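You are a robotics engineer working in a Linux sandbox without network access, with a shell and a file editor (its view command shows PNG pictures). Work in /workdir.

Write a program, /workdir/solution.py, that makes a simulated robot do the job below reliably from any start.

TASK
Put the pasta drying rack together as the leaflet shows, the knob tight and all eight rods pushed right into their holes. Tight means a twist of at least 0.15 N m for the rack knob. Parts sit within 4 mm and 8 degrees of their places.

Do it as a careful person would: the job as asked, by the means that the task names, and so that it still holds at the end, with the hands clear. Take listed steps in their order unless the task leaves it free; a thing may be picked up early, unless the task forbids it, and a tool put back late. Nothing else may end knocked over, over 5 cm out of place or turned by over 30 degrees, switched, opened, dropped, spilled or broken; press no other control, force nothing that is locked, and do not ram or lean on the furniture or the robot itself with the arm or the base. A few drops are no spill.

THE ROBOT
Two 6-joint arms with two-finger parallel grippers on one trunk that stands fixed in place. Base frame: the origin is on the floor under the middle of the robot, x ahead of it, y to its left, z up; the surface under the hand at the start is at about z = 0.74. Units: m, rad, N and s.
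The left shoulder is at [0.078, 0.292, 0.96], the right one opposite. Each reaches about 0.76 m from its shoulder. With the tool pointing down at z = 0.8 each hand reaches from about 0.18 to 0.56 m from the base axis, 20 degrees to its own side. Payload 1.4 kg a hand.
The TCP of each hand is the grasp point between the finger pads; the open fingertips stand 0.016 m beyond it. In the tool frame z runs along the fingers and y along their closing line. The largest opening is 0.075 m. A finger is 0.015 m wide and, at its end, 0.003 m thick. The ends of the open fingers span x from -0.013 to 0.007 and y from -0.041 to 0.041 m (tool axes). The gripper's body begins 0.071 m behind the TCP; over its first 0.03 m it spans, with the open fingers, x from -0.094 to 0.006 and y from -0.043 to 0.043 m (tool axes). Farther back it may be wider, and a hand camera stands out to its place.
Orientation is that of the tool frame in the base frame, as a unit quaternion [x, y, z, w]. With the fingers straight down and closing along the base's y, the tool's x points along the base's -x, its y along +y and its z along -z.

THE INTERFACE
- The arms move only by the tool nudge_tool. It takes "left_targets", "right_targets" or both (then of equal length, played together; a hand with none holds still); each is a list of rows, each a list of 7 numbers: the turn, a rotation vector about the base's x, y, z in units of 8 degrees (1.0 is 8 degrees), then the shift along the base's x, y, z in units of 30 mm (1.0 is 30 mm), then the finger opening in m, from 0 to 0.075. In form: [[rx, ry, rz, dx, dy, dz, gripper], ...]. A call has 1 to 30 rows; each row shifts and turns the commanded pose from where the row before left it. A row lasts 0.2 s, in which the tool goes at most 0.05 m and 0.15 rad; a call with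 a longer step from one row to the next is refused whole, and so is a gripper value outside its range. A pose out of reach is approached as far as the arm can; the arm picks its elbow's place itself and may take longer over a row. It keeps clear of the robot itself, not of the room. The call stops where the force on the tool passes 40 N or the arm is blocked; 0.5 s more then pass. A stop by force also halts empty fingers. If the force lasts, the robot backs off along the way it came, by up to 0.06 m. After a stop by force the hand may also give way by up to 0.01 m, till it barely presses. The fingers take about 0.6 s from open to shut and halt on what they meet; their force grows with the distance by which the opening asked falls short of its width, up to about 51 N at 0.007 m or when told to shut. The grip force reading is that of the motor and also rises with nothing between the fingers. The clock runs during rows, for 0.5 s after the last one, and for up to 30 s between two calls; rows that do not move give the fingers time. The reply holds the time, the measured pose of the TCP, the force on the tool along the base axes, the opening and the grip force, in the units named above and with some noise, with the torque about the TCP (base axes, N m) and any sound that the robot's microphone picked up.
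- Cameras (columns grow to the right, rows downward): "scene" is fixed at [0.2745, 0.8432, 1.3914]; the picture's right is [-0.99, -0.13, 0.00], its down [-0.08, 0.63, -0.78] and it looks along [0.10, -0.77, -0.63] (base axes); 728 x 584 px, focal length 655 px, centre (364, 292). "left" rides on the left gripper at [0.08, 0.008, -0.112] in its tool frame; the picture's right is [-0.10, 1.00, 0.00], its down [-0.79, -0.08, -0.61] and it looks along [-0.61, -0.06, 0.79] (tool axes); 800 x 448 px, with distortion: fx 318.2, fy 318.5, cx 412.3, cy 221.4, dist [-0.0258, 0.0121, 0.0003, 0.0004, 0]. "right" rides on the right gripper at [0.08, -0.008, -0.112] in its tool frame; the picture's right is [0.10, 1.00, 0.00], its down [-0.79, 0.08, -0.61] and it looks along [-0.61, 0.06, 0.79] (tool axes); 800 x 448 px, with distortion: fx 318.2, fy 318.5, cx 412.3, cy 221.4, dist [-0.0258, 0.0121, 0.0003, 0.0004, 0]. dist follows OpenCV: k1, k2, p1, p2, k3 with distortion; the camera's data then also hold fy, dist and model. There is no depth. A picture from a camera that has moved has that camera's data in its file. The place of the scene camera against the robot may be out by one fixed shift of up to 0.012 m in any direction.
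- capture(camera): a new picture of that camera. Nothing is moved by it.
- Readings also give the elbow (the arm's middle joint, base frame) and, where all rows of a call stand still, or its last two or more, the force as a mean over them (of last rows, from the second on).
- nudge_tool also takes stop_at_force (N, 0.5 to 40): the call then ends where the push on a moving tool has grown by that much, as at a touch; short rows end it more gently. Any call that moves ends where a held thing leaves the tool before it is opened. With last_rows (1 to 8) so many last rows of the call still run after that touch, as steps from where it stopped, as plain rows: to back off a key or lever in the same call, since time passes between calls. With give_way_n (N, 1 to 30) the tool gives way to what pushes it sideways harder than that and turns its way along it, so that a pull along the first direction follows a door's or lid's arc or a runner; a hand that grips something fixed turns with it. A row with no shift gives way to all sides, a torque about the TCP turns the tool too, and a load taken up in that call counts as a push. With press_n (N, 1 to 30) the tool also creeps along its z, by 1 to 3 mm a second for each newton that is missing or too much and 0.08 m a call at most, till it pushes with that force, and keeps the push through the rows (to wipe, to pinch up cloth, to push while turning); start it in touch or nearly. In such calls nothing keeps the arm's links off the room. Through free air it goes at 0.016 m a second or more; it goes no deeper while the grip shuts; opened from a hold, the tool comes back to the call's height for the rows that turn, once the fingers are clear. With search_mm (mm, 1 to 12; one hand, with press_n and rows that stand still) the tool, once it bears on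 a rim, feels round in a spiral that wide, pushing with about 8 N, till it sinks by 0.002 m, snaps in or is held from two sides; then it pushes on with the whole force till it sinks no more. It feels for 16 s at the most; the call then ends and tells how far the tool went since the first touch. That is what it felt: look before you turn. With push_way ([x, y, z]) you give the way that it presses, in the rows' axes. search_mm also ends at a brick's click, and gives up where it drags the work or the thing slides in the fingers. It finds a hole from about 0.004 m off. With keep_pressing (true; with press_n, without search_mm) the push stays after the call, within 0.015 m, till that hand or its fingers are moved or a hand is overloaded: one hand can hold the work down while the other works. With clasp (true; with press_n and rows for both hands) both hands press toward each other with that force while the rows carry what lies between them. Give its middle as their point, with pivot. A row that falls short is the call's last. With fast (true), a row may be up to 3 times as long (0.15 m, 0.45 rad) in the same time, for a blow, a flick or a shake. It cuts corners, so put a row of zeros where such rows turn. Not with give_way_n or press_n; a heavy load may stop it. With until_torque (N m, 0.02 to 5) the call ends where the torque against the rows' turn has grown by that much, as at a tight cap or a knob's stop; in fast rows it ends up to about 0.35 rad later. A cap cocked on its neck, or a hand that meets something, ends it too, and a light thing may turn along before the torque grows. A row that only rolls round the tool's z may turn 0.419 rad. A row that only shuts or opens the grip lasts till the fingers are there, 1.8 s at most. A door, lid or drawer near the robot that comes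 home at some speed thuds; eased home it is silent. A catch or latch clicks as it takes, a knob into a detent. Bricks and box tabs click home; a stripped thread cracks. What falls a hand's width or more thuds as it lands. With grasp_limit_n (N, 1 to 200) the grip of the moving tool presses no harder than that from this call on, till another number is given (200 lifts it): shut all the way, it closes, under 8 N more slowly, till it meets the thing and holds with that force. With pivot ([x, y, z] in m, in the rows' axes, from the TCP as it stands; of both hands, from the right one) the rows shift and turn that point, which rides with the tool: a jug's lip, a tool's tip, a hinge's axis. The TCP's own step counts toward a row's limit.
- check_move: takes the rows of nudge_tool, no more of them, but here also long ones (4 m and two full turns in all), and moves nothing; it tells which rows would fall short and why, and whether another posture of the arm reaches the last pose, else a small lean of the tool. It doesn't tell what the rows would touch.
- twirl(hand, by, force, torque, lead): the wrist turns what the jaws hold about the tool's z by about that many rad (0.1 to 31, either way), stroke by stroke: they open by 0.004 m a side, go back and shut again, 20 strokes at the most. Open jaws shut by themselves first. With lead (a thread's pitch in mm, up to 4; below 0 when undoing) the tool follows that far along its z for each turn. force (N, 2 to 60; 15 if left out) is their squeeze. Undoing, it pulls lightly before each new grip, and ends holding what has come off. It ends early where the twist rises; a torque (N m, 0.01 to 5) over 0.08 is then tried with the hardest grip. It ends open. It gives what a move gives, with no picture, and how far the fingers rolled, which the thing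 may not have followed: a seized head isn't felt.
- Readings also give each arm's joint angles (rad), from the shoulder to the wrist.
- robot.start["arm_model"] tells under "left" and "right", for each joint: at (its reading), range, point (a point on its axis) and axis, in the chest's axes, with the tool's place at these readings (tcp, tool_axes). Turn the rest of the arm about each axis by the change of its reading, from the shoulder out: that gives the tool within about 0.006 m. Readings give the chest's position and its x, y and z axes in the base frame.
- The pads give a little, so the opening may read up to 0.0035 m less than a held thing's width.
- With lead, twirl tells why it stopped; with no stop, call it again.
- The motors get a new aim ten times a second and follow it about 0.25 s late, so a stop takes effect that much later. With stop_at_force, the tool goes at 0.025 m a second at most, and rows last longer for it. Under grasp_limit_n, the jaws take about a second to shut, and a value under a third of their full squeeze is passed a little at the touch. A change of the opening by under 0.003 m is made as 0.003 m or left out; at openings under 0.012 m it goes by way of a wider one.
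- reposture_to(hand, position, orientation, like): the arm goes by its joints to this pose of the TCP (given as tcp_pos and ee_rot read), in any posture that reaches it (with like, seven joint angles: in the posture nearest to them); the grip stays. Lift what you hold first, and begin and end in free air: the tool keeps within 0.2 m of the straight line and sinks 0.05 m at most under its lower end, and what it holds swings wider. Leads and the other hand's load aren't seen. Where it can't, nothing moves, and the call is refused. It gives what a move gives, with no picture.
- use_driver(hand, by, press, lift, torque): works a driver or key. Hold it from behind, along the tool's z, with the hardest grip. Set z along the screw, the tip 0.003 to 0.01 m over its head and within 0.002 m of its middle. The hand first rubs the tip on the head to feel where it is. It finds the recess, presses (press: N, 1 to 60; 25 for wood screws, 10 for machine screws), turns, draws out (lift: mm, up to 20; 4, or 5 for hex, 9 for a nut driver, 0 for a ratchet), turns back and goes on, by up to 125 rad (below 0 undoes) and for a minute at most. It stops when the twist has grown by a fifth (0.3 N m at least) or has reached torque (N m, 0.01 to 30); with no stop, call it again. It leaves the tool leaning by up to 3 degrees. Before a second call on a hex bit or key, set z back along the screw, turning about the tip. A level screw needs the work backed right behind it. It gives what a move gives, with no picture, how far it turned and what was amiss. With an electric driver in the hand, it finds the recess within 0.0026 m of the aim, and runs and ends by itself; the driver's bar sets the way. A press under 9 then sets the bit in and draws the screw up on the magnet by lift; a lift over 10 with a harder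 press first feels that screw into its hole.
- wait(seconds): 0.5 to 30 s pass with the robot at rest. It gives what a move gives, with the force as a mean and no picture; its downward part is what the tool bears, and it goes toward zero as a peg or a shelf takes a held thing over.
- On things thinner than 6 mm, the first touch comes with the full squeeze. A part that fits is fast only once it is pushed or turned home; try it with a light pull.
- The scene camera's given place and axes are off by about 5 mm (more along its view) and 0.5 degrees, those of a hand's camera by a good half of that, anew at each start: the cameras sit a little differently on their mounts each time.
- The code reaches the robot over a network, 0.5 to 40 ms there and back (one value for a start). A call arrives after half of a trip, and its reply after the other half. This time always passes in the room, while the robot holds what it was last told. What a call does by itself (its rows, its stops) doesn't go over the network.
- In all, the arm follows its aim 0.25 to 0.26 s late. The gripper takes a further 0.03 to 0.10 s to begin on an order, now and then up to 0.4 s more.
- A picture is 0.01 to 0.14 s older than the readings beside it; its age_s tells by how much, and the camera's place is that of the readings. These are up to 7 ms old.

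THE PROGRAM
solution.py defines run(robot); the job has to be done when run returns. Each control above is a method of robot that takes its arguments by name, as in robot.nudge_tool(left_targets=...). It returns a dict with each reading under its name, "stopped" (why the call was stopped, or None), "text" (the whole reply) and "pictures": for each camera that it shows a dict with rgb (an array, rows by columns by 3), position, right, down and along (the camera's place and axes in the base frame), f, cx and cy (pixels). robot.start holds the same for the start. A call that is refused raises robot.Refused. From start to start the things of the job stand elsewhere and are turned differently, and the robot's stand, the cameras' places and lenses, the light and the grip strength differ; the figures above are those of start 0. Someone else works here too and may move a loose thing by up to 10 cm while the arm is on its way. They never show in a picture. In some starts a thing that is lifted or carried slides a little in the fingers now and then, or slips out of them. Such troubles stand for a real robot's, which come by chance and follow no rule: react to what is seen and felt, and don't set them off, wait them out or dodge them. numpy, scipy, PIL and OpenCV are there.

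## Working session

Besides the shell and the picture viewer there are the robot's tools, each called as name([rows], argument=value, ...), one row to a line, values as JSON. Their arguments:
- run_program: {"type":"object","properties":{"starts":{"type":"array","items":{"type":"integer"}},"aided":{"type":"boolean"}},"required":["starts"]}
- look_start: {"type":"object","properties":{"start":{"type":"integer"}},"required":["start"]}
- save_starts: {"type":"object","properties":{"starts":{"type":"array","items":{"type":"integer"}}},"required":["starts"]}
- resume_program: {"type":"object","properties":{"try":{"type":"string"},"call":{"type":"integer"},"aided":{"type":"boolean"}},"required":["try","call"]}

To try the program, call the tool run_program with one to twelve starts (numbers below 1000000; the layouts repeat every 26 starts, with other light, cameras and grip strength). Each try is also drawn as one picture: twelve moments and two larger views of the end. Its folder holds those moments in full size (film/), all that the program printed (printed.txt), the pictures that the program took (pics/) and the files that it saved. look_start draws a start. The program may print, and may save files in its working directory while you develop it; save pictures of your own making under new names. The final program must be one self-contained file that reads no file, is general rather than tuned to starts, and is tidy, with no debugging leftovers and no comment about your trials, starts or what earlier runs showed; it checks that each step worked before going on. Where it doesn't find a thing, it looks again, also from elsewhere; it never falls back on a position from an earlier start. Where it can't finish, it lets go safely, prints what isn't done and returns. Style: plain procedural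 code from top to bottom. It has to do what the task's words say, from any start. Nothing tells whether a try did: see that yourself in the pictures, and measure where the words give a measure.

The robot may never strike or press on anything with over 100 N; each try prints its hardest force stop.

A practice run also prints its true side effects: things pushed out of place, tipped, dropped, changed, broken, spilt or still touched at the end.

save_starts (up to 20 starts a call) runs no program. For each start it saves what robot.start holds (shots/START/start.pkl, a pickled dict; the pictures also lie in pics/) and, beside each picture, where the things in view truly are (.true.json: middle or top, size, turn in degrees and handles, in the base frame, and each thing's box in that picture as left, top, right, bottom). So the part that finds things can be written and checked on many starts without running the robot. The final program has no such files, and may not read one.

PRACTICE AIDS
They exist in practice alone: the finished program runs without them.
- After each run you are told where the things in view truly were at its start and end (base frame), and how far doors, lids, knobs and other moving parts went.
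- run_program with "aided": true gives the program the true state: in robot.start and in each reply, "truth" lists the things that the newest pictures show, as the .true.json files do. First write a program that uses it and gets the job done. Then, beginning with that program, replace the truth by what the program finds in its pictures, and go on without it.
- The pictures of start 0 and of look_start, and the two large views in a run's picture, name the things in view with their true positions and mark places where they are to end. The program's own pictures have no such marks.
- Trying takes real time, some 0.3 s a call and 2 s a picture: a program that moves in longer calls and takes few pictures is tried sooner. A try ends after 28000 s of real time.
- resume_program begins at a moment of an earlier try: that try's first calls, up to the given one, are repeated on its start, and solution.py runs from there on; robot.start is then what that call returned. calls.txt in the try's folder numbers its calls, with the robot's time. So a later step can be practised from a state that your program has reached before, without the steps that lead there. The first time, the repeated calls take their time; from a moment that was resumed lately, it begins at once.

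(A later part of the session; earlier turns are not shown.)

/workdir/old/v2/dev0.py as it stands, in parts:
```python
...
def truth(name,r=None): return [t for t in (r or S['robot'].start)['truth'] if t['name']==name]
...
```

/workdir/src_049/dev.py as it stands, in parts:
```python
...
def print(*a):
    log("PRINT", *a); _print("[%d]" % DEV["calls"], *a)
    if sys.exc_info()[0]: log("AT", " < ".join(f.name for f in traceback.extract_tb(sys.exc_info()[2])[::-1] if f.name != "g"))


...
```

```bash
cd /workdir && cat src/motion.py
```

```text
# ---------------------------------------------------------------- moving soft, rubbing joints

FRICTION = np.array([4.0, 11.0, 7.5, 5.5, 6.0, 4.7]) * 1e-3
JOINT_STEP = np.array([0.12, 0.14, 0.16, 0.14, 0.15, 0.2])
LEVER = np.array([0.55, 0.6, 0.45, 0.3, 0.2, 0.15])
MASS = {LOWER: 0.14, UPPER: 0.14, POST: 0.08, RED: 0.05, GREEN: 0.05, SPACER: 0.015, KNOB: 0.015}
AIM_LOST = np.diag([0.015] * 3 + [0.05] * 3) ** 2
ARMS_APART = 0.02
OPEN = 0.075


class Setback(Exception):
    """A step did not go as planned."""


def read_joints(reply, hand):
    """The joint readings, sharpened with the more finely given place of the TCP."""
    q = np.delete(np.array(reply[hand + "_joint angles"], float), 2)
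    J = jacobian(hand, q)[:3]
    return q + J.T @ np.linalg.solve(J @ J.T + 0.06 * np.eye(3), reply[hand + "_tcp_pos"] - forward(hand, q)[:3, 3])


def begin(robot):
    start = robot.start
    WORLD.update({"robot": robot, "P": np.zeros((SIZE, SIZE)), "table tint": {}, "rests": [], "leaflet": None, "table": (0, -1, 1), "site": None,
                  "rack": [], "tight": False, "pair": {}, "chosen": {}, "holes": {}, "home": set(), "inspected": False,
                  "failures": 0, "chance": np.random.default_rng(1)})
    THINGS.clear()
    for hand in SIDE:
        q = read_joints(start, hand)
        ARMS[hand] = {"q": q, "aim": forward(hand, q), "errors": ARM_ERRORS.copy(), "way": np.zeros(6), "load": np.zeros(6), "push": np.zeros(6),
                      "friction": FRICTION.copy(), "droop": np.zeros(6),
                      "lag doubt": np.diag(np.concatenate([0.25 * FRICTION, np.full(6, 0.002), np.full(6, 0.004)]) ** 2),
                      "width": start[hand + "_grip_width"], "opening": OPEN,
                      "mount": inv(forward(hand, q)) @ stated_pose(start["pictures"][hand])}
        WORLD["P"][SLOT[hand], SLOT[hand]] = arm_doubt(hand)
    put("scene", stated_pose(start["pictures"]["scene"]), [0.008] * 3 + [0.008] * 3)


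def ask(control, **arguments):
    """Calls one of the robot's controls and takes in the readings of its reply."""
    reply = getattr(WORLD["robot"], control)(**arguments)
    for hand in SIDE:
        note_joints(hand, read_joints(reply, hand))
        ARMS[hand]["width"] = reply[hand + "_grip_width"]
    return reply


def carried(hand):
    return [name for name in THINGS if carrier(name) == hand]


def load_torque(hand, q, push):
    """The torque on the joints from what the hand carries, and from its push on the world: a force and a moment at the TCP."""
    torque = -jacobian(hand, q).T @ push
    for name in carried(hand):
        if THINGS[name]["parent"] == hand:
            torque -= 9.81 * MASS.get(name, 0.007) * jacobian(hand, q, THINGS[name]["T"][:3, 3])[2]
    return torque


def play(aims, **options):
    """Sends each hand's commanded poses, a row each; returns the last reply."""
    count = max(len(poses) for poses in aims.values())
    rows = {}
    for hand, poses in aims.items():
        poses = [ARMS[hand]["aim"]] + poses + poses[-1:] * (count - len(poses))
        rows[hand] = [np.roll(step_between(A, B), 3) / np.repeat([np.radians(8), 0.03], 3) for A, B in zip(poses, poses[1:])]
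    pieces = [int(max(max(np.linalg.norm(r[i][:3]) / 1.07, np.linalg.norm(r[i][3:]) / 1.66) for r in rows.values())) + 1 for i in range(count)]
    rows = {hand: [[*map(float, row / n), ARMS[hand]["opening"]] for row, n in zip(rows[hand], pieces) for _ in range(n)] for hand in rows}
    for first in range(0, sum(pieces), 30):
        reply = ask("nudge_tool", **{hand + "_targets": rows[hand][first:first + 30] for hand in rows}, **options)
        if "out of reach" in reply["text"]:
            reply["stopped"] = reply["stopped"] or "an arm fell short"
        if reply["stopped"]:
            for hand in SIDE:
                lose_aim(hand)
            return reply
    for hand in aims:
        ARMS[hand]["aim"] = aims[hand][-1]
    return reply


def lose_aim(hand):
    """After the robot has set the commanded pose by itself, it is taken to lie where the tool is."""
    ARMS[hand]["aim"] = forward(hand, ARMS[hand]["q"])
    ARMS[hand]["lag doubt"][12:, 12:] += AIM_LOST


def joint_lag(hand):
    """How far each joint is commanded beyond where it is."""
    arm = ARMS[hand]
    return np.linalg.solve(jacobian(hand, true_joints(hand)), step_between(forward(hand, arm["q"]), arm["aim"]))


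def pull_on(hand):
    """How far each joint is pulled towards slipping, from -1 to 1."""
    arm = ARMS[hand]
    return np.clip((joint_lag(hand) - arm["droop"] + load_torque(hand, true_joints(hand), arm["push"]) / STIFFNESS) / arm["friction"], -1, 1)


def leading_aims(hand, Q, push):
    """Commanded poses that lead the wanted joint angles by droop, load and friction, while the push changes to a new one.

    Also gives how each joint is last pulled."""
    arm, last, pull, aims = ARMS[hand], true_joints(hand), pull_on(hand), []
    for q, reading, wrench in zip(Q, readings_for(hand, Q), np.linspace(arm["push"], push, len(Q) + 1)[1:]):
        pull = np.clip(pull + (q - last) / 0.001, -1, 1)
        lead = arm["droop"] + arm["friction"] * pull - load_torque(hand, q, wrench) / STIFFNESS
        aims.append(displaced(forward(hand, reading), jacobian(hand, q) @ lead))
        last = q
    return aims, pull


def learn_lag(hand, pull, steps):
    """Refines the joints' friction and droop, and the commanded pose itself, from where a move through free air has ended."""
    arm = ARMS[hand]
    way, P = np.abs(steps).sum(0), arm["lag doubt"]
    keep = np.repeat([1, np.exp(-way.sum()), 1], 6)
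    fresh = np.concatenate([0.1 * FRICTION * min(way.sum(), 1), np.sqrt(1 - keep[6:12] ** 2) * [2, 3, 4, 4, 2, 2] * 1e-3, np.full(6, 1e-4)])
    P = P * np.outer(keep, keep) + np.diag(fresh ** 2)
    guess = keep * np.concatenate([arm["friction"], arm["droop"], np.zeros(6)])
    used = (np.abs(pull) == 1) & (way > 0.0015)
    J = jacobian(hand, true_joints(hand))
    H, weakest = np.hstack([np.diag(pull), np.eye(6), np.linalg.inv(J)])[used], np.linalg.svd(J)[2][-1, used]
    noise = np.eye(len(H)) * (0.0013 + 0.04 * np.abs(steps[-2:]).max()) ** 2 + 0.007 ** 2 * np.outer(weakest, weakest)
    miss = (joint_lag(hand) + arm["load"] / STIFFNESS)[used] - H @ guess
    if miss @ np.linalg.solve(H @ P @ H.T + noise, miss) > 60:
        P[12:, 12:] += AIM_LOST
    gain = np.linalg.solve(H @ P @ H.T + noise, H @ P).T
    guess = guess + gain @ miss
    arm.update({"friction": np.clip(guess[:6], 0.4 * FRICTION, 2.2 * FRICTION), "droop": guess[6:12],
                "aim": displaced(arm["aim"], -guess[12:]), "lag doubt": P - gain @ H @ P})


def follow(paths, free=True, pushes=None, fingers_first=False, **options):
    """Leads each hand along rows of joint angles, at whose end it pushes as given. A stop that was not asked for is a setback."""
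    starts = {hand: true_joints(hand) for hand in paths}
    pushes = pushes or dict.fromkeys(paths, np.zeros(6))
    led = {hand: leading_aims(hand, Q, pushes[hand]) for hand, Q in paths.items()}
    reply = play({hand: [ARMS[hand]["aim"]] * fingers_first + aims for hand, (aims, _) in led.items()}, **options)
    for hand, Q in paths.items():
        push = np.zeros(6) if reply["stopped"] else pushes[hand]
        ARMS[hand].update(push=push, load=load_torque(hand, ARMS[hand]["q"], push))
        if free and not reply["stopped"]:
            learn_lag(hand, led[hand][1], np.diff([starts[hand], *Q], axis=0))
    if reply["stopped"] and not options:
        raise Setback("a move was stopped: %s" % reply["stopped"])
    return reply


def timed(hand, Q, pace=1.0):
    """Rows along a line of joint angles that start and end gently, and over which the joints' errors change slowly."""
    poses = forward(hand, Q)
    steps = np.array([step_between(A, B) for A, B in zip(poses, poses[1:])])
    effort = np.max([np.linalg.norm(steps[:, :3], axis=1) / 0.04, np.linalg.norm(steps[:, 3:], axis=1) / 0.125,
                     np.abs(np.diff(Q, axis=0) / JOINT_STEP).max(1)], 0) / pace
    effort = np.maximum(effort, np.abs(np.diff(Q - readings_for(hand, Q), axis=0)).max(1) / 0.014) + 1e-6
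    along = np.concatenate([[0], np.cumsum(effort)])
    count = int(np.ceil(along[-1] + 1.4))
    steps = np.minimum(1, np.minimum(0.45 * np.arange(1, count + 1), 0.28 * np.arange(count, 0, -1)))
    return np.column_stack([np.interp(np.cumsum(steps) / steps.sum() * along[-1], along, column) for column in np.transpose(Q)])


def reached(hand, poses):
    """The joint angles for poses of the tool."""
    Q, room = joints_for(hand, np.asarray(poses))
    if room.min() < 0.012:
        raise Setback("a pose lies out of the %s arm's reach" % hand)
    return Q


def rows_through(hand, poses, pace):
    return timed(hand, np.vstack([true_joints(hand), reached(hand, poses)]), pace)


def straight_rows(hand, T, pace):
    A = tool_pose(hand)
    step = step_between(A, T)
    count = int(np.linalg.norm(step / np.repeat([0.012, 0.08], 3))) + 1
    return rows_through(hand, [displaced(A, step * (i + 1) / count) for i in range(count)], pace)


def go_straight(hand, T, pace=0.5, free=True):
    return follow({hand: straight_rows(hand, T, pace)}, free)


def fine_step(hand, T, point, weights):
    """The joint step that best brings the tool to T, seeing that every joint that moves lands a little off, more so if it turns back.

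    The point is in the tool frame; the weights turn its miss, and that of the tool's turn, into shares of what is allowed."""
    miss = weights @ step_between(tool_pose(hand) @ pose(point), T @ pose(point))
    J = weights @ jacobian(hand, true_joints(hand), point)
    best, pull = (miss @ miss, np.zeros(6)), pull_on(hand)
    for used in list(product((False, True), repeat=6))[1:]:
        K, step = J[:, list(used)], np.zeros(6)
        step[list(used)] = np.linalg.solve(K.T @ K + 50 * np.eye(K.shape[1]), K.T @ miss)
        landing = np.multiply(used, 0.0008 + 0.08 * ARMS[hand]["friction"] * np.abs(np.sign(step) - pull))
        cost = np.sum((J @ step - miss) ** 2) + np.sum((J * landing) ** 2)
        if cost < best[0] and np.abs(step[list(used)]).min() > 0.002:
            best = (cost, step)
    return np.linalg.norm(miss), best[1]


def allowing(across, along, angle, way=UP):
    """Weights for a miss across and along a way, and for a miss in the turn."""
    return block_diag((np.eye(3) - np.outer(way, way)) / across + np.outer(way, way) / along, np.eye(3) / angle)


def settle(aims, tries=2):
    """Corrects each hand that is farther from its aim (pose, point, weights) than is allowed."""
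    for _ in range(tries):
        steps = {hand: fine_step(hand, *aim) for hand, aim in aims.items()}
        paths = {hand: timed(hand, true_joints(hand) + [0 * step, step], 0.5) if miss > 12 else [true_joints(hand) + step]
                 for hand, (miss, step) in steps.items() if miss > 1 and step.any()}
        if paths:
            follow(paths)


def grip(hand, opening):
    """Opens or shuts the fingers where they are."""
    ARMS[hand]["opening"] = opening
    play({hand: [ARMS[hand]["aim"]]})


# ---------------------------------------------------------------- keeping clear of things

def fixture_boxes():
    """The leaflet and the rods' rests, each a plate with two ridges."""
    boxes = [] if WORLD["leaflet"] is None else [(WORLD["leaflet"], np.array([0.055, 0.23, 0.16]))]
    for rest in WORLD["rests"]:
        boxes.append((rest @ pose([0, 0, 0.003]), np.array([0.06, 0.09, 0.003])))
        boxes += [(rest @ pose([x, 0, 0.01]), np.array([0.006, 0.088, 0.01])) for x in (-0.046, 0.046)]
    return boxes


def obstacles(skip=()):
    return [box for name in known() if name not in skip for box in part_boxes(name, where(name))] + fixture_boxes()


def balls_of(name, T):
    return np.column_stack([apply(T, SHAPES[name]["balls"][:, :3]), SHAPES[name]["balls"][:, 3]])


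def load_balls(hand):
    return np.vstack([NO_BALLS] + [balls_of(name, inv(tool_pose(hand)) @ where(name)) for name in carried(hand)])


def arm_gaps(hand, centres, radii, other):
    """For each set of an arm's balls, the gap to the other arm at its rows of joint angles."""
    others, sizes = arm_balls(OTHER[hand], np.asarray(other), ARMS[OTHER[hand]]["width"])
    apart = (cdist(centres.reshape(-1, 3), others.reshape(-1, 3)) - np.tile(sizes, len(others))).min(1)
    return (apart.reshape(len(centres), -1) - radii).min(1) - ARMS_APART


def gaps(hand, Q, width, boxes, extra=NO_BALLS, other=()):
    """For each set of joint angles, the least gap (up to 0.05 m) between the arm with extra balls and the table, the trunk,
    the boxes and the other arm at its rows of joint angles. The arm's bulk keeps farther off than the fingers do."""
    Q = np.asarray(Q)
    centres, radii = arm_balls(hand, Q.reshape(-1, 6), width, extra)
    radii = radii + np.where(radii > 0.0185, 0.005, 0)
    front = FINGER_BALLS + len(PALM) + len(extra) + 3
    gap = (np.minimum(box_distance(centres, boxes), centres[..., 2] - TABLE) - radii).min(1)
    gap = np.minimum(gap, (box_distance(centres[:, :front], TRUNK_BOXES) - radii[:front]).min(1))
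    if len(other):
        gap = np.minimum(gap, arm_gaps(hand, centres, radii, other))
    return np.minimum(gap, 0.05).reshape(Q.shape[:-1])


def joint_line(vias):
    pieces = [np.linspace(a, b, int(np.abs(b - a) @ LEVER / 0.03) + 2)[1:] for a, b in zip(vias, vias[1:])]
    return np.vstack([vias[0]] + pieces)


def route(hand, goal, margin=0.03):
    """A line of joint angles from where the arm is to the goal that keeps clear of everything."""
    start, chance = true_joints(hand), WORLD["chance"]
    around = max(ARMS[hand]["width"], ARMS[hand]["opening"]), obstacles(carried(hand)), load_balls(hand), [true_joints(OTHER[hand])]
    ends = gaps(hand, [start, goal], *around)
    low, high = np.minimum(LOW + [0.2, 0.2, 1.2, 0.2, 0.2, 0.2], np.minimum(start, goal)), np.maximum(HIGH - 0.2, np.maximum(start, goal))

    def shortfall(vias):
        Q = joint_line([start] + vias + [goal])
        tools = forward(hand, Q)[:, :3, 3]
        need = np.minimum(*[end - 0.002 + 0.25 * np.linalg.norm(tools - tools[i], axis=1) for i, end in ((0, ends[0]), (-1, ends[1]))])
        lack = np.minimum(need, margin) - gaps(hand, Q, *around)
        return 60 * max(lack.max(), 0) + 0.1 * np.abs(np.diff(Q, axis=0)).max(1).sum(), lack.max(), vias

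    def raised(q, up, back):
        T = forward(hand, q)
        T = shifted(T, up * UP - back * unit((T[:3, 3] - arm_base(hand)) * [1, 1, 0]))
        return np.clip(solve_arm(hand, T)[0], low, high)

    best = shortfall([])
    for attempt in range(260):
        if best[1] <= 0 and (not best[2] or attempt >= 10) or best[1] < 0.3 * margin and attempt >= 100:
            break
        if attempt < 10 or attempt % 3 == 0 or not best[2]:
            up, back = chance.uniform(0, 0.04 + 0.03 * min(attempt, 8), 2), chance.uniform(-0.02, 0.03 * min(attempt, 8), 2)
            f = chance.uniform(0, 0.4)
            vias = [raised(start + f * (goal - start), up[0], back[0]), raised(goal + f * (start - goal), up[1], back[1])]
        else:
            vias = [np.clip(q + chance.normal(0, chance.choice([0.06, 0.15, 0.4]), 6) * chance.integers(0, 2, 6), low, high) for q in best[2]]
        best = min(best, shortfall(vias), key=lambda b: b[0])
    if best[1] > 0.7 * margin:
        raise Setback("the %s arm finds no clear way" % hand)
    return joint_line([start] + best[2] + [goal])


def travel(hand, T):
    follow({hand: timed(hand, route(hand, reached(hand, T)))})


def back_off(hands, distance=0.05):
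    """Draws the hands back along their fingers, as far as they can reach."""
    paths = {}
    for hand in hands:
        poses = np.array([backed(tool_pose(hand), d) for d in np.arange(distance, 0, -0.01)[::-1]])
        poses = poses[np.minimum.accumulate(joints_for(hand, poses)[1]) > 0.012]
        paths[hand] = rows_through(hand, poses, 0.5) if len(poses) else [true_joints(hand)]
    follow(paths)


def stand_back(hand):
    T = pose([0.3, 0.42 * SIDE[hand], 1.0], tool_axes(0.2 * SIDE[hand], 0.25))
    if np.linalg.norm(tool_pose(hand)[:3, 3] - T[:3, 3]) > 0.03:
        travel(hand, T)
```

```bash
cd /workdir && cat > tmp/lat2.py <<'EOF'
import json,sys,numpy as np,re
for run in sys.argv[1:]:
    ev={}
    for l in open('runs/%s/log.txt'%run):
        m=re.match(r'\[(\d+) (\d+)s\|\d+\] (TURN_RACK|PUSH_PAIR|INSPECT|TIGHTEN)',l)
        if m: ev[int(m.group(1))]=m.group(3)+' t'+m.group(2)
    last=None; print(run)
    hubs={}; rods={}
    for l in open('runs/%s/truth.jsonl'%run):
        c,tr=json.loads(l)
        for k in sorted(k for k in ev if k<c): print('   ',k,ev.pop(k))
        h={x['name']:x for x in tr if 'hub' in x['name']}
        hubs.update(h)
        out=[]
        for x in tr:
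            if x['name']!='drying rod' or x['centre'][2]<0.9: continue
            hub=hubs.get('red hub' if x['centre'][2]<0.955 else 'green hub')
            if not hub or hub['name'] not in h: continue
            d=1e3*(np.array(x['centre'])-hub['centre'])
            r=np.hypot(*d[:2])
            if r>84 or abs(d[2])>7: continue
            a=np.degrees(np.arctan2(d[1],d[0]))-hub['yaw']
            side=int(round(a/90))%4
            out.append('%s%d %+d/%+.0f z%+.0f'%(hub['name'][0],side,(x['yaw']-hub['yaw']+45)%90-45,r*np.radians((a+45)%90-45),d[2]))
        out=' | '.join(sorted(out,key=lambda s:(s[0]=='g',s[1])))
        if out and out!=last: print(c,out); last=out
EOF
python3 tmp/lat2.py 045_start10 | cut -c1-150 | head -120
```

```text
045_start10
    618 TIGHTEN t584
    709 TURN_RACK t824
    741 PUSH_PAIR t867
765 r1 +1/+0 z-3 | r3 +1/+1 z-4
    767 TURN_RACK t892
770 r1 +1/+0 z-3
779 r1 +2/+2 z-4
780 r1 +2/+2 z-4 | r3 +0/+0 z-4
    798 PUSH_PAIR t938
822 r0 +0/-1 z-4 | r1 +3/+3 z-4 | r2 +0/+0 z-3 | r3 +0/+1 z-4
    828 TURN_RACK t971
838 r0 +0/-0 z-4 | r1 +3/+4 z-4 | r2 -1/-1 z-3 | r3 +0/+1 z-4
    857 PUSH_PAIR t1016
881 r0 -1/-1 z-4 | r1 +3/+3 z-4 | r2 -3/-4 z-4 | r3 +0/+0 z-4 | g1 -1/-2 z-3 | g3 -2/-2 z-3
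    883 TURN_RACK t1041
893 r0 -1/-1 z-4 | r1 +2/+3 z-4 | r2 -4/-4 z-4 | r3 +0/-1 z-4 | g1 -3/-2 z-3 | g3 -1/-1 z-3
    914 PUSH_PAIR t1087
938 r0 -1/-2 z-4 | r1 +2/+3 z-4 | r2 -4/-4 z-4 | r3 -1/-1 z-4 | g0 +0/+0 z-3 | g1 -3/-3 z-4 | g2 +0/+0 z-3 | g3 +2/+2 z-4
    940 INSPECT t1113
```

```bash
cd /workdir && cat src/handling.py
```

```text
# ---------------------------------------------------------------- choosing how to hold a part and where to put it

STACK = [LOWER, UPPER, POST, RED, SPACER, GREEN, KNOB]
WIDTH = {LOWER: 0.04, UPPER: 0.04, POST: 0.026, RED: 0.0586, GREEN: 0.0586, SPACER: 0.028, KNOB: 0.031, **dict.fromkeys(RODS, 0.01)}
SEAT = {UPPER: (LOWER, pose(R=rz(np.pi / 2))), POST: (UPPER, pose([0, 0, 0.014 - POST_SHOULDER])),
        RED: (POST, pose([0, 0, POST_COLLAR + 0.012])), SPACER: (POST, pose([0, 0, POST_COLLAR + 0.041])),
        GREEN: (POST, pose([0, 0, POST_COLLAR + 0.07], rz(np.pi / 4))), KNOB: (POST, pose([0, 0, POST_COLLAR + 0.098]))}
HOVER = {LOWER: 0.035, UPPER: 0.034, POST: 0.046, RED: 0.111, SPACER: 0.087, GREEN: 0.053, KNOB: 0.029}
LIFT = 0.035 * UP
FOOT_RADIUS, HOLE_DEPTH, DIP = 0.122, 0.019, 0.007


@lru_cache(maxsize=None)
def symmetries(name):
    """The turns after which a part looks the same."""
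    count = 2 if name in (LOWER, UPPER) else 36 if name in RODS + [KNOB] else 4
    turns = rz(2 * np.pi * np.arange(count) / count)
    return pose(R=np.vstack([turns, turns @ rx(np.pi)]) if name in RODS + [RED, SPACER, GREEN] else turns)


def nearest_turn(name, T):
    """Of the poses in which a part looks as it does in T, the one nearest to how it lies."""
    poses, R = T @ symmetries(name), where(name)[:3, :3]
    T = poses[(poses[:, :3, :3] * R).sum((1, 2)).argmax()]
    return T @ pose(R=rz(yaw_of(T[:3, :3].T @ R))) if name in RODS + [KNOB] else T


def approach_opening(name):
    return min(OPEN, WIDTH[name] + 0.02)


@lru_cache(maxsize=None)
def grasps(name):
    """The tool's poses in a part's frame at which the part can be held, and their costs.

    A spot gives a point on the part as it lies, how far the TCP stays short of it, the tool's heading and a cost."""
    height, R = lying(name)[0][:2]
    if name in (LOWER, UPPER):
        spots = [(-0.042, 0, 0, 0, 0), (0.042, 0, 0, 0, 0), (-0.065, 0, 0, 0, 1), (-0.085, -0.002, 0.004, 0, 3)]
        leans, best = range(-14, 57, 7), 21
    elif name == POST:
        spots = [(x, 0, 0, heading, abs(x) * 12) for x in (-0.06, -0.03, -0.012, 0.005, 0.022) for heading in (0, np.pi)]
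        leans, best = range(-30, 51, 5), -10
    elif name in RODS:
        spots = [(-0.023, 0, 0.008, 0, 0), (-0.023, 0, 0.011, 0, 0.4), (-0.023, 0.002, 0.013, 0, 1.5)]
        leans, best = range(0, 56, 5), 20
    else:
        x, z = {SPACER: (-0.006, 0.006), KNOB: (0, 0.005)}.get(name, (-0.018, 0.003))
        spots = [(0, 0.003 * (name == KNOB), 0, 0, 0), (0.6 * x, 0.6 * z, 0.006, 0, 0.6), (x, z, 0.011, 0, 2)]
        leans, best = [*range(-50, -8, 14), *range(-8, 61, 4), *range(70, 150, 10)], 44
    found, balls = [], hand_balls(approach_opening(name))
    for (x, z, short, heading, cost), lean in product(spots, np.radians(leans)):
        G = backed(pose([x, 0, z], tool_axes(heading, lean)), short)
        tip = G[2, 3] - 0.016 * np.cos(lean) - 0.006 * abs(np.sin(lean))
        G = pose(R=R.T) @ shifted(G, max(0.0035 - height - tip, 0) * UP)
        if (box_distance(apply(G, balls[:, :3]), part_boxes(name, np.eye(4))) - balls[:, 3]).min() > 0.002:
            found.append((G, cost + min(((np.degrees(lean) - best) / (14 if name in RODS else 30)) ** 2, 5)))
    return tuple(np.array(column) for column in zip(*found))


def hold_costs(hand, opening, T, way, boxes, lenient=False):
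    """The cost of holding something at each of the tool's poses: the hand comes or goes along its fingers, and moves with it along a way."""
    costs = np.full(T.shape[:-2], np.inf)
    usable = (T[..., 2, 2] < 0.4) & (solve_arm(hand, T)[1] > -0.25)
    if usable.any():
        T = T[usable]
        Q, room = joints_for(hand, np.stack([T, backed(T, 0.025), backed(T, 0.055), shifted(T, way / 2), shifted(T, way)], 1))
        room, gap = room.min(1), np.full(len(T), -1.0)
        inside = room > (0.018 if lenient else 0.035)
        if inside.any():
            gap[inside] = gaps(hand, Q[inside], opening, boxes).min(1)
        strain = 0.006 / np.maximum(room, 0.03) ** 2 + 0.3 * (Q[:, 0, 4] - np.pi / 2) ** 2 + 1.5 * T[:, 2, 1] ** 2
        costs[usable] = np.where(gap > (-0.002 if lenient else 0.001), strain + 400 * np.maximum(0.003 - gap, 0), np.inf)
    return costs


def grasp_costs(hand, name, poses, way, boxes, among=slice(None)):
    """For each grasp, the least cost of holding a part at one of the poses, and that pose."""
    costs = hold_costs(hand, approach_opening(name), poses[:, None] @ grasps(name)[0][among], way, boxes)
    return costs.min(0), poses[costs.argmin(0)]


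def pick_costs(hand, name, boxes):
    """For each grasp, the cost of taking a part from where it lies, and its pose for that. Setbacks make the choice vary."""
    costs, poses = grasp_costs(hand, name, where(name) @ symmetries(name), way_out(name), boxes)
    return costs + grasps(name)[1] + WORLD["chance"].uniform(0, 0.7 * WORLD["failures"], len(costs)), poses


def can_take(name, boxes):
    return any(np.isfinite(pick_costs(hand, name, boxes)[0]).any() for hand in SIDE)


def loose():
    """The parts that lie about."""
    return [name for name in known() if not THINGS[name]["parent"] and name not in WORLD["rack"]]


def seat(name):
    """The pose in which a part belongs: on the part under it or, before that one is in place, over the site."""
    if name == LOWER:
        return WORLD["site"]
    under, T = SEAT[name]
    return (where(under) if under in WORLD["rack"] else seat(under)) @ T


def hole_pose(hole, depth):
    """The pose of a rod whose tip is so deep in a hole; a hole is a hub and the number of its side."""
    hub, side = hole
    return where(hub) @ pose(R=rz(side * np.pi / 2)) @ pose([HUB_HALF - depth + ROD_HALF, 0, 0], ry(-np.pi / 2))


def way_out(name):
    """The straight move that takes a part clear of what it lies on or sits in."""
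    T = where(name)
    if name in SEAT and WORLD["rack"]:
        off = T[:3, 3] - seat(name)[:3, 3]
        if np.hypot(off[0], off[1]) < 0.015 and abs(T[2, 2]) > 0.9:
            return max(HOVER[name] - off[2], 0.005) * UP
    if name in RODS and RED in WORLD["rack"] and T[2, 3] > TABLE + 0.12:
        off = (T[:3, 3] - where(RED)[:3, 3]) * [1, 1, 0]
        return np.clip(0.12 - np.linalg.norm(off), 0.005, 0.04) * unit(off)
    return LIFT


def spot_job(name, T):
    """A job names a part's goals, the way back from them, what stands about, and the hands that may do it."""
    return {"goals": T @ symmetries(name), "way": LIFT, "boxes": obstacles([name]), "hands": list(SIDE)}


def rod_job(name, hand, skip=()):
    """The job of taking a rod to the hand's next hole; the hand keeps to its side of the rack."""
    T = hole_pose(WORLD["pair"][hand], HOLE_DEPTH)
    middle = pose(where(RED)[:3, 3] + 0.2 * UP, T[:3, :3]), np.array([0.25, 0.12, 0.022])
    return {"goals": T @ symmetries(name)[:36], "way": -0.044 * T[:3, 2], "boxes": obstacles([name, *skip]) + [middle], "hands": [hand]}


def job_of(name, skip=()):
    """The job of taking a part to where it belongs, among the things as they will stand by then."""
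    if name in RODS:
        hands = [hand for hand, rod in WORLD["chosen"].items() if rod == name]
        return rod_job(name, hands[0], skip) if hands else dict(spot_job(name, where(name)), hands=[])
    before = [part for part in STACK[:STACK.index(name)] if part not in WORLD["rack"]]
    boxes = obstacles([name, *before, *skip]) + [box for part in before for box in part_boxes(part, seat(part))]
    return {"goals": seat(name) @ symmetries(name), "way": HOVER[name] * UP, "boxes": boxes, "hands": list(SIDE)}


def goal_costs(hand, name, job):
    return grasp_costs(hand, name, job["goals"], job["way"], job["boxes"])[0]


def tool_for(name, T):
    """The tool's pose at which the part that it holds lies at T."""
    return T @ inv(THINGS[name]["T"])


def held_cost(name, job):
    """The cost of taking a part to a goal as it is held, and that goal. Where the fingertips would touch down first, it is let go a little early."""
    for early in (0, 0.008) if job["way"][2] > 0.01 else (0,):
        tools = shifted(tool_for(name, job["goals"]), early * UP)
        costs = hold_costs(carrier(name), approach_opening(name), tools, job["way"], job["boxes"], True) + 600 * early
        if np.isfinite(costs).any():
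            break
    return costs.min() if carrier(name) in job["hands"] else np.inf, job["goals"][costs.argmin()]


def plan_transfer(name, job):
    """The best way to take a part from where it lies to a goal: the cost, the hand, the grasp and the part's pose for it."""
    plans = []
    for hand in job["hands"]:
        costs, poses = pick_costs(hand, name, job["boxes"])
        costs = costs + goal_costs(hand, name, job)
        plans.append((costs.min(), hand, grasps(name)[0][costs.argmin()], poses[costs.argmin()]))
    return min(plans, key=lambda plan: plan[0])


def foot_boxes(count=2):
    """The foot at its site, as a cross or, with more bars, as the circle in which it turns."""
    return [box for k in range(count) for box in part_boxes(LOWER, WORLD["site"] @ pose(R=rz(k * np.pi / count)))]


def clearance(name, poses, boxes):
    """How far a part at each of the poses would be from the boxes."""
    balls = SHAPES[name]["balls"]
    return (box_distance(balls[:, :3] @ poses[..., :3, :3].swapaxes(-1, -2) + poses[..., None, :3, 3], boxes) - balls[:, 3]).min(-1)


def free_places(name, keep_off):
    """Poses in which a part could be put down clear of everything and of the rack's site, each with a cost, the best first."""
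    edge, low, high = WORLD["table"]
    ways = lying(name)[name in RODS:] if name in RODS or abs(where(name)[2, 2]) < 0.8 else lying(name)[:1]
    chance, places = WORLD["chance"], []
    for number, (height, R, length, _, period) in enumerate(ways):
        spots = chance.uniform([max(edge + 0.03, 0.24), low, TABLE + height], [0.68, high, TABLE + height], (5000, 3))
        yaws = chance.uniform(0, period, len(spots))
        poses = pose(spots, rz(yaws) @ R)
        gap = clearance(name, poses, obstacles([name]) + foot_boxes(12 if name in RODS else 2) + keep_off)
        reach = length * np.abs(rz(yaws)[:, :2, 0])
        beyond = np.maximum(edge + reach[:, 0] - spots[:, 0], np.maximum(low - spots[:, 1], spots[:, 1] - high) + reach[:, 1])
        costs = 2 * np.linalg.norm(spots - where(name)[:3, 3], axis=1) + 40 * np.maximum(0.04 - gap, 0) + 30 * np.maximum(beyond + 0.02, 0)
        places += [(costs[i] + 0.5 * number, poses[i]) for i in np.flatnonzero((gap > 0.014) & (beyond < 0.025))]
    return sorted(places, key=lambda place: place[0])


def plan_detour(name, job, keep_off=()):
    """The cost and the pose of a place on the table to which a part can be taken, and from which it can best be taken on to a goal."""
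    def leg(T, ends, boxes):
        least = np.inf
        for hand, costs in ends.items():
            among = [i for i in np.argsort(costs)[:16] if np.isfinite(costs[i])]
            if among:
                least = min(least, (grasp_costs(hand, name, T @ symmetries(name), LIFT, boxes, among)[0] + costs[among]).min())
        return least

    boxes = obstacles([name])
    firsts = {hand: pick_costs(hand, name, boxes)[0] for hand in SIDE if not carrier(name)}
    lasts = {hand: np.minimum(goal_costs(hand, name, job), 15) + grasps(name)[1] for hand in job["hands"]}
    floor = min([costs.min() for costs in firsts.values()], default=0.0)
    best, places = (np.inf, None), free_places(name, list(keep_off))
    for cost, T in places[:60] + places[60::max(1, len(places) // 300)]:
        if cost + floor < best[0] - 0.7:
            cost += min(leg(T, lasts, job["boxes"]), 20)
            if cost + floor < best[0]:
                cost += leg(T, firsts, boxes) if firsts else held_cost(name, spot_job(name, T))[0]
                best = min(best, (cost, T), key=lambda option: option[0])
    return best


def dipping_poses(point, turns):
    """The tool's poses in which the shut fingertips' lowest spot is at a point, for those turns that let the fingers rise steeply from there."""
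    balls = hand_balls(0.0)
    centres = balls[:, :3] @ turns.swapaxes(1, 2)
    bottoms = centres[..., 2] - balls[:, 3]
    tips = centres[np.arange(len(turns)), bottoms.argmin(1)] - balls[0, 3] * UP
    return pose(point - tips, turns)[bottoms[:, balls[:, 2] < -0.01].min(1) > bottoms.min(1) + DIP]


def drawing_holds(name, ahead, back):
    """The holds by which a far part can be drawn back along a direction: a pinch, a fingertip behind it or a fingertip in its hole.

    Each gives the tool's poses, the opening, how far the tool sinks on the way, and a cost. The spacer tips over when drawn by its hole."""
    T, light, holds = where(name), name in (SPACER, KNOB), []
    top = np.append(T[:2, 3], 2 * T[2, 3] - TABLE)
    heading, lean, roll = np.radians(list(product((0, 20, -20, 40, -40), range(30, 71, 4), (0, 30, -30, 50, -50, 68, -68)))).T
    turns = tool_axes(ahead + heading, lean, roll)
    holed = name in (RED, GREEN, SPACER) and abs(T[2, 2]) > 0.9
    if holed:
        holds.append((dipping_poses(top - DIP * UP, turns), 0.0, 0.016 * light, 16 * light))
    for x in (-0.06, 0.06) if name in (LOWER, UPPER) else (0,) if light or not holed else ():
        line = apply(T, [x, 0, 0]) - np.arange(0.01, 0.045, 0.002)[:, None] * back
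        for point in line[box_distance(line, part_boxes(name, T)) > 0.007][:1]:
            holds.append((dipping_poses(np.append(point[:2], top[2] - DIP), turns), 0.0, 0.0, 8 * light))
    heading, lean = np.radians(list(product(range(-24, 25, 8), range(40, 71, 3)))).T
    turns = tool_axes(ahead + heading, lean)
    square = np.abs(turns[:, :, 1] @ T[:3, :3]).max(1) > 0.98
    for short in (0.008, 0.012, 0.016, 0.023) if light else ():
        poses = backed(pose(top - 0.012 * UP, turns), short)
        holds.append((poses[square & (name == SPACER) | (short < 0.02)], 0.06, 0.0, 250 * (short - 0.008)))
    return holds


def plan_drawing(name):
    """How a part that lies too far off to be taken can be drawn in: the cost, the hand, the tool's pose in the part's frame, its opening and the way."""
    T, boxes, plans = where(name), obstacles([name]), [(np.inf,)]
    for hand, angle in product(SIDE, np.radians((0, 25, -25, 50, -50))):
        ahead = bearing(hand, T[:3, 3])
        back = -rz(ahead + angle)[:, 0]
        for (tools, opening, sink, extra), length in product(drawing_holds(name, ahead, back), (0.1, 0.07, 0.04)):
            way = length * back - sink * UP
            room = clearance(name, np.array([shifted(T, f * length * back) for f in (0.5, 1)]), boxes).min()
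            costs = hold_costs(hand, opening, tools, way, boxes) + 2 * tools[:, 2, 2] + WORLD["chance"].uniform(0, 0.7 * WORLD["failures"], len(tools))
            if room > 0 and length > 4 * sink and np.isfinite(costs).any():
                cost = costs.min() + extra + 200 * max(0.012 - room, 0) + 25 * (0.1 - length * np.cos(angle))
                plans.append((cost, hand, inv(T) @ tools[costs.argmin()], opening, way))
    return min(plans, key=lambda plan: plan[0])


def in_the_way(name):
    """The nearest loose part without which a part could be taken, or drawn in, and brought to its goal."""
    for other in sorted(set(loose()) - {name}, key=lambda other: clearance(other, where(other), part_boxes(name, where(name))))[:5]:
        job, thing = job_of(name, [other]), THINGS.pop(other)
        free = (any(np.isfinite(goal_costs(hand, name, job)).any() for hand in SIDE)
                and (can_take(name, obstacles([name])) or np.isfinite(plan_drawing(name)[0])))
        THINGS[other] = thing
        if free and can_take(other, obstacles([other])):
            return other
    raise Setback("no hand can get at the %s" % name)


# ---------------------------------------------------------------- taking, carrying and putting down

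def confirm(hand, name):
    """Measures a part from close by; the knob on the post is as well placed by the hub under it."""
    on_post = name == KNOB and name in WORLD["rack"]
    loosen(name, [0.002, 0.002, 0, 0, 0, 0.02])
    scores = look(hand, [name] + [GREEN] * on_post)
    gone = scores[0] < ABSENT and (name in RODS or on_post and not WORLD["tight"])
    if gone or max(scores) < AGREES:
        if gone or name in loose():
            forget(name)
        raise Setback("the %s is not where it was" % name)


def reach_for(hand, name, G, opening):
    """Brings the tool along its fingers to the pose G in a part's frame, after a look at the part."""
    ARMS[hand]["opening"] = opening
    travel(hand, backed(where(name) @ G, 0.055))
    confirm(hand, name)
    T = where(name) @ G
    go_straight(hand, backed(T, 0.02))
    go_straight(hand, T, 0.25)
    settle({hand: (T, np.zeros(3), allowing(0.0015, 0.0015, 0.02))})


def take_hold(hand, name, G):
    reach_for(hand, name, G, approach_opening(name))
    grip(hand, 0.0)
    if abs(ARMS[hand]["width"] - WIDTH[name] + 0.001) > 0.004:
        raise Setback("the fingers have missed the %s" % name)


def take_over(hand, name):
    """From now on a part moves with the hand, whose fingers have squared it."""
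    hand_over(name, hand)
    loosen(name, [0.001, 0.002, 0.001, 0.02, 0.02, 0.03], tool_pose(hand))


def pick(name, job):
    """Takes a part in the way that suits a job best, and lifts it clear."""
    _, hand, G, T = plan_transfer(name, job)
    stand_back(OTHER[hand])
    relabel(name, T)
    way = way_out(name)
    take_hold(hand, name, G)
    take_over(hand, name)
    go_straight(hand, shifted(tool_pose(hand), way), 0.4, way[2] == LIFT[2])
    check_hold(name)


def slipped_out(name):
    return ARMS[carrier(name)]["width"] < 0.5 * WIDTH[name]


def check_hold(name, others=(), pic=None):
    """Measures how a part lies in the fingers, along with other things; returns how well those agree with the picture."""
    hand = carrier(name)
    if slipped_out(name):
        forget(name)
        raise Setback("the %s has slipped out of the fingers" % name)
    loosen(name, [0.001, 0.0002, 0.001, 0.003, 0.01, 0.003], tool_pose(hand))
    pic = pic or picture(hand)
    scores = compare(pic, [name, *others])
    if scores[0] < 0.75 and search_in_hand(pic, name, scores[0]):
        scores = compare(pic, [name, *others])
    return scores[1:]


def search_in_hand(pic, name, score):
    """Looks for a part that may have slid or turned between the finger pads; tells whether a clearly better pose was found."""
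    tool, options = tool_pose(pic["camera"]), []
    angles = (0, 0.15, -0.15, 0.3, -0.3) + (0.47, -0.47, 0.65, -0.65) * int(score < ABSENT)
    for x, z, angle in [(0, 0, a) for a in angles] + [(0.006, 0, 0), (-0.006, 0, 0), (0, 0.006, 0)]:
        guess = tool @ pose([x, 0, z], ry(angle)) @ THINGS[name]["T"]
        agreed, T = try_place(pic, name, guess, [0.004, 0.0004, 0.004, 0.004, 0.07, 0.004], tool)
        options.append((agreed - 0.4 * np.linalg.norm(step_between(where(name), T)[3:]), agreed, T))
    best, agreed, T = max(options, key=lambda option: option[0])
    found = best > score + 0.12 and agreed > AGREES
    if found:
        THINGS[name]["T"] = inv(tool) @ T
        loosen(name, [0.002, 0.0002, 0.002, 0.003, 0.03, 0.003], tool)
    return found


def carry(name, job, others=()):
    """Takes a held part to the start of the way to its goal and checks the hold; returns the goal."""
    goal = held_cost(name, job)[1]
    travel(carrier(name), tool_for(name, shifted(goal, job["way"])))
    check_hold(name, others)
    if np.isinf(held_cost(name, dict(job, goals=goal[None]))[0]):
        raise Setback("the %s has slid too far in the fingers" % name)
    return goal


def let_go(name, parent=None):
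    hand = carrier(name)
    grip(hand, approach_opening(name))
    hand_over(name, parent)
    back_off([hand], 0.055)


def set_down(name, T):
    """Puts a held part down on the table."""
    hand = carrier(name)
    stand_back(OTHER[hand])
    goal = carry(name, spot_job(name, T))
    go_straight(hand, tool_for(name, shifted(goal, 0.008 * UP)), 0.4)
    go_straight(hand, tool_for(name, shifted(goal, -0.001 * UP)), 0.2, False)
    let_go(name)
    put(name, goal, [0.005, 0.005, 0.0005 if name in RODS else 1e-4, 0.001, 0.001, 0.03])
    confirm(hand, name)


def move_aside(name, keep_off=()):
    """Puts a part where it is out of the way and well placed for its turn."""
    T = plan_detour(name, job_of(name), keep_off)[1]
    if T is None:
        raise Setback("there is no place to put the %s down" % name)
    move_to(name, T)


def move_to(name, T):
    if not carrier(name):
        pick(name, spot_job(name, T))
    if np.isfinite(held_cost(name, spot_job(name, T))[0]):
        set_down(name, T)


def draw_in(name, hand, G, opening, way):
    """Draws a part along the table with the fingertips, which pinch it if they come open."""
    stand_back(OTHER[hand])
    push = {hand: np.array([0, 0, 0 if opening or name in (SPACER, KNOB) else -2.0, 0, 0, 0])}
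    reach_for(hand, name, G if opening else pose((DIP + 0.004) * where(name)[2, :3]) @ G, opening)
    start = where(name)
    if opening:
        grip(hand, 0.0)
    else:
        follow({hand: straight_rows(hand, start @ G, 0.1)}, False, push)
    forget(name)
    follow({hand: straight_rows(hand, shifted(start @ G, way), 0.2)}, False, push)
    if opening:
        grip(hand, opening)
    else:
        go_straight(hand, shifted(start @ G, way * [1, 1, 0] + 0.025 * UP), 0.2, False)
    back_off([hand], 0.07)
    search_missing(picture(hand), True)
    if name in THINGS and np.linalg.norm((where(name) - start)[:3, 3]) < 0.012:
        raise Setback("the %s has not come along" % name)


def make_way(name):
    """Draws in a part that cannot be taken where it lies, or moves another one that hinders it."""
    cost, *drawing = (np.inf,) if can_take(name, obstacles([name])) or name in RODS + [POST] else plan_drawing(name)
    if np.isfinite(cost):
        draw_in(name, *drawing)
    else:
        move_aside(in_the_way(name), part_boxes(name, where(name), 0.06) + part_boxes(name, job_of(name)["goals"][0], 0.05))


def fetch(name):
    """Does one step towards having a part in a hand that can take it to its goal."""
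    job = job_of(name)
    if carrier(name):
        return move_aside(name)
    direct = plan_transfer(name, job)[0]
    cost, T = plan_detour(name, job) if direct > 5 else (np.inf, None)
    if min(direct, cost) > 40 or not any(np.isfinite(goal_costs(hand, name, job)).any() for hand in job["hands"]):
        make_way(name)
    elif cost + 2 < direct:
        move_to(name, T)
    else:
        pick(name, job)


def ready(name):
    """Whether a part is in a hand that can take it to its goal."""
    return bool(carrier(name)) and np.isfinite(held_cost(name, job_of(name))[0])
```

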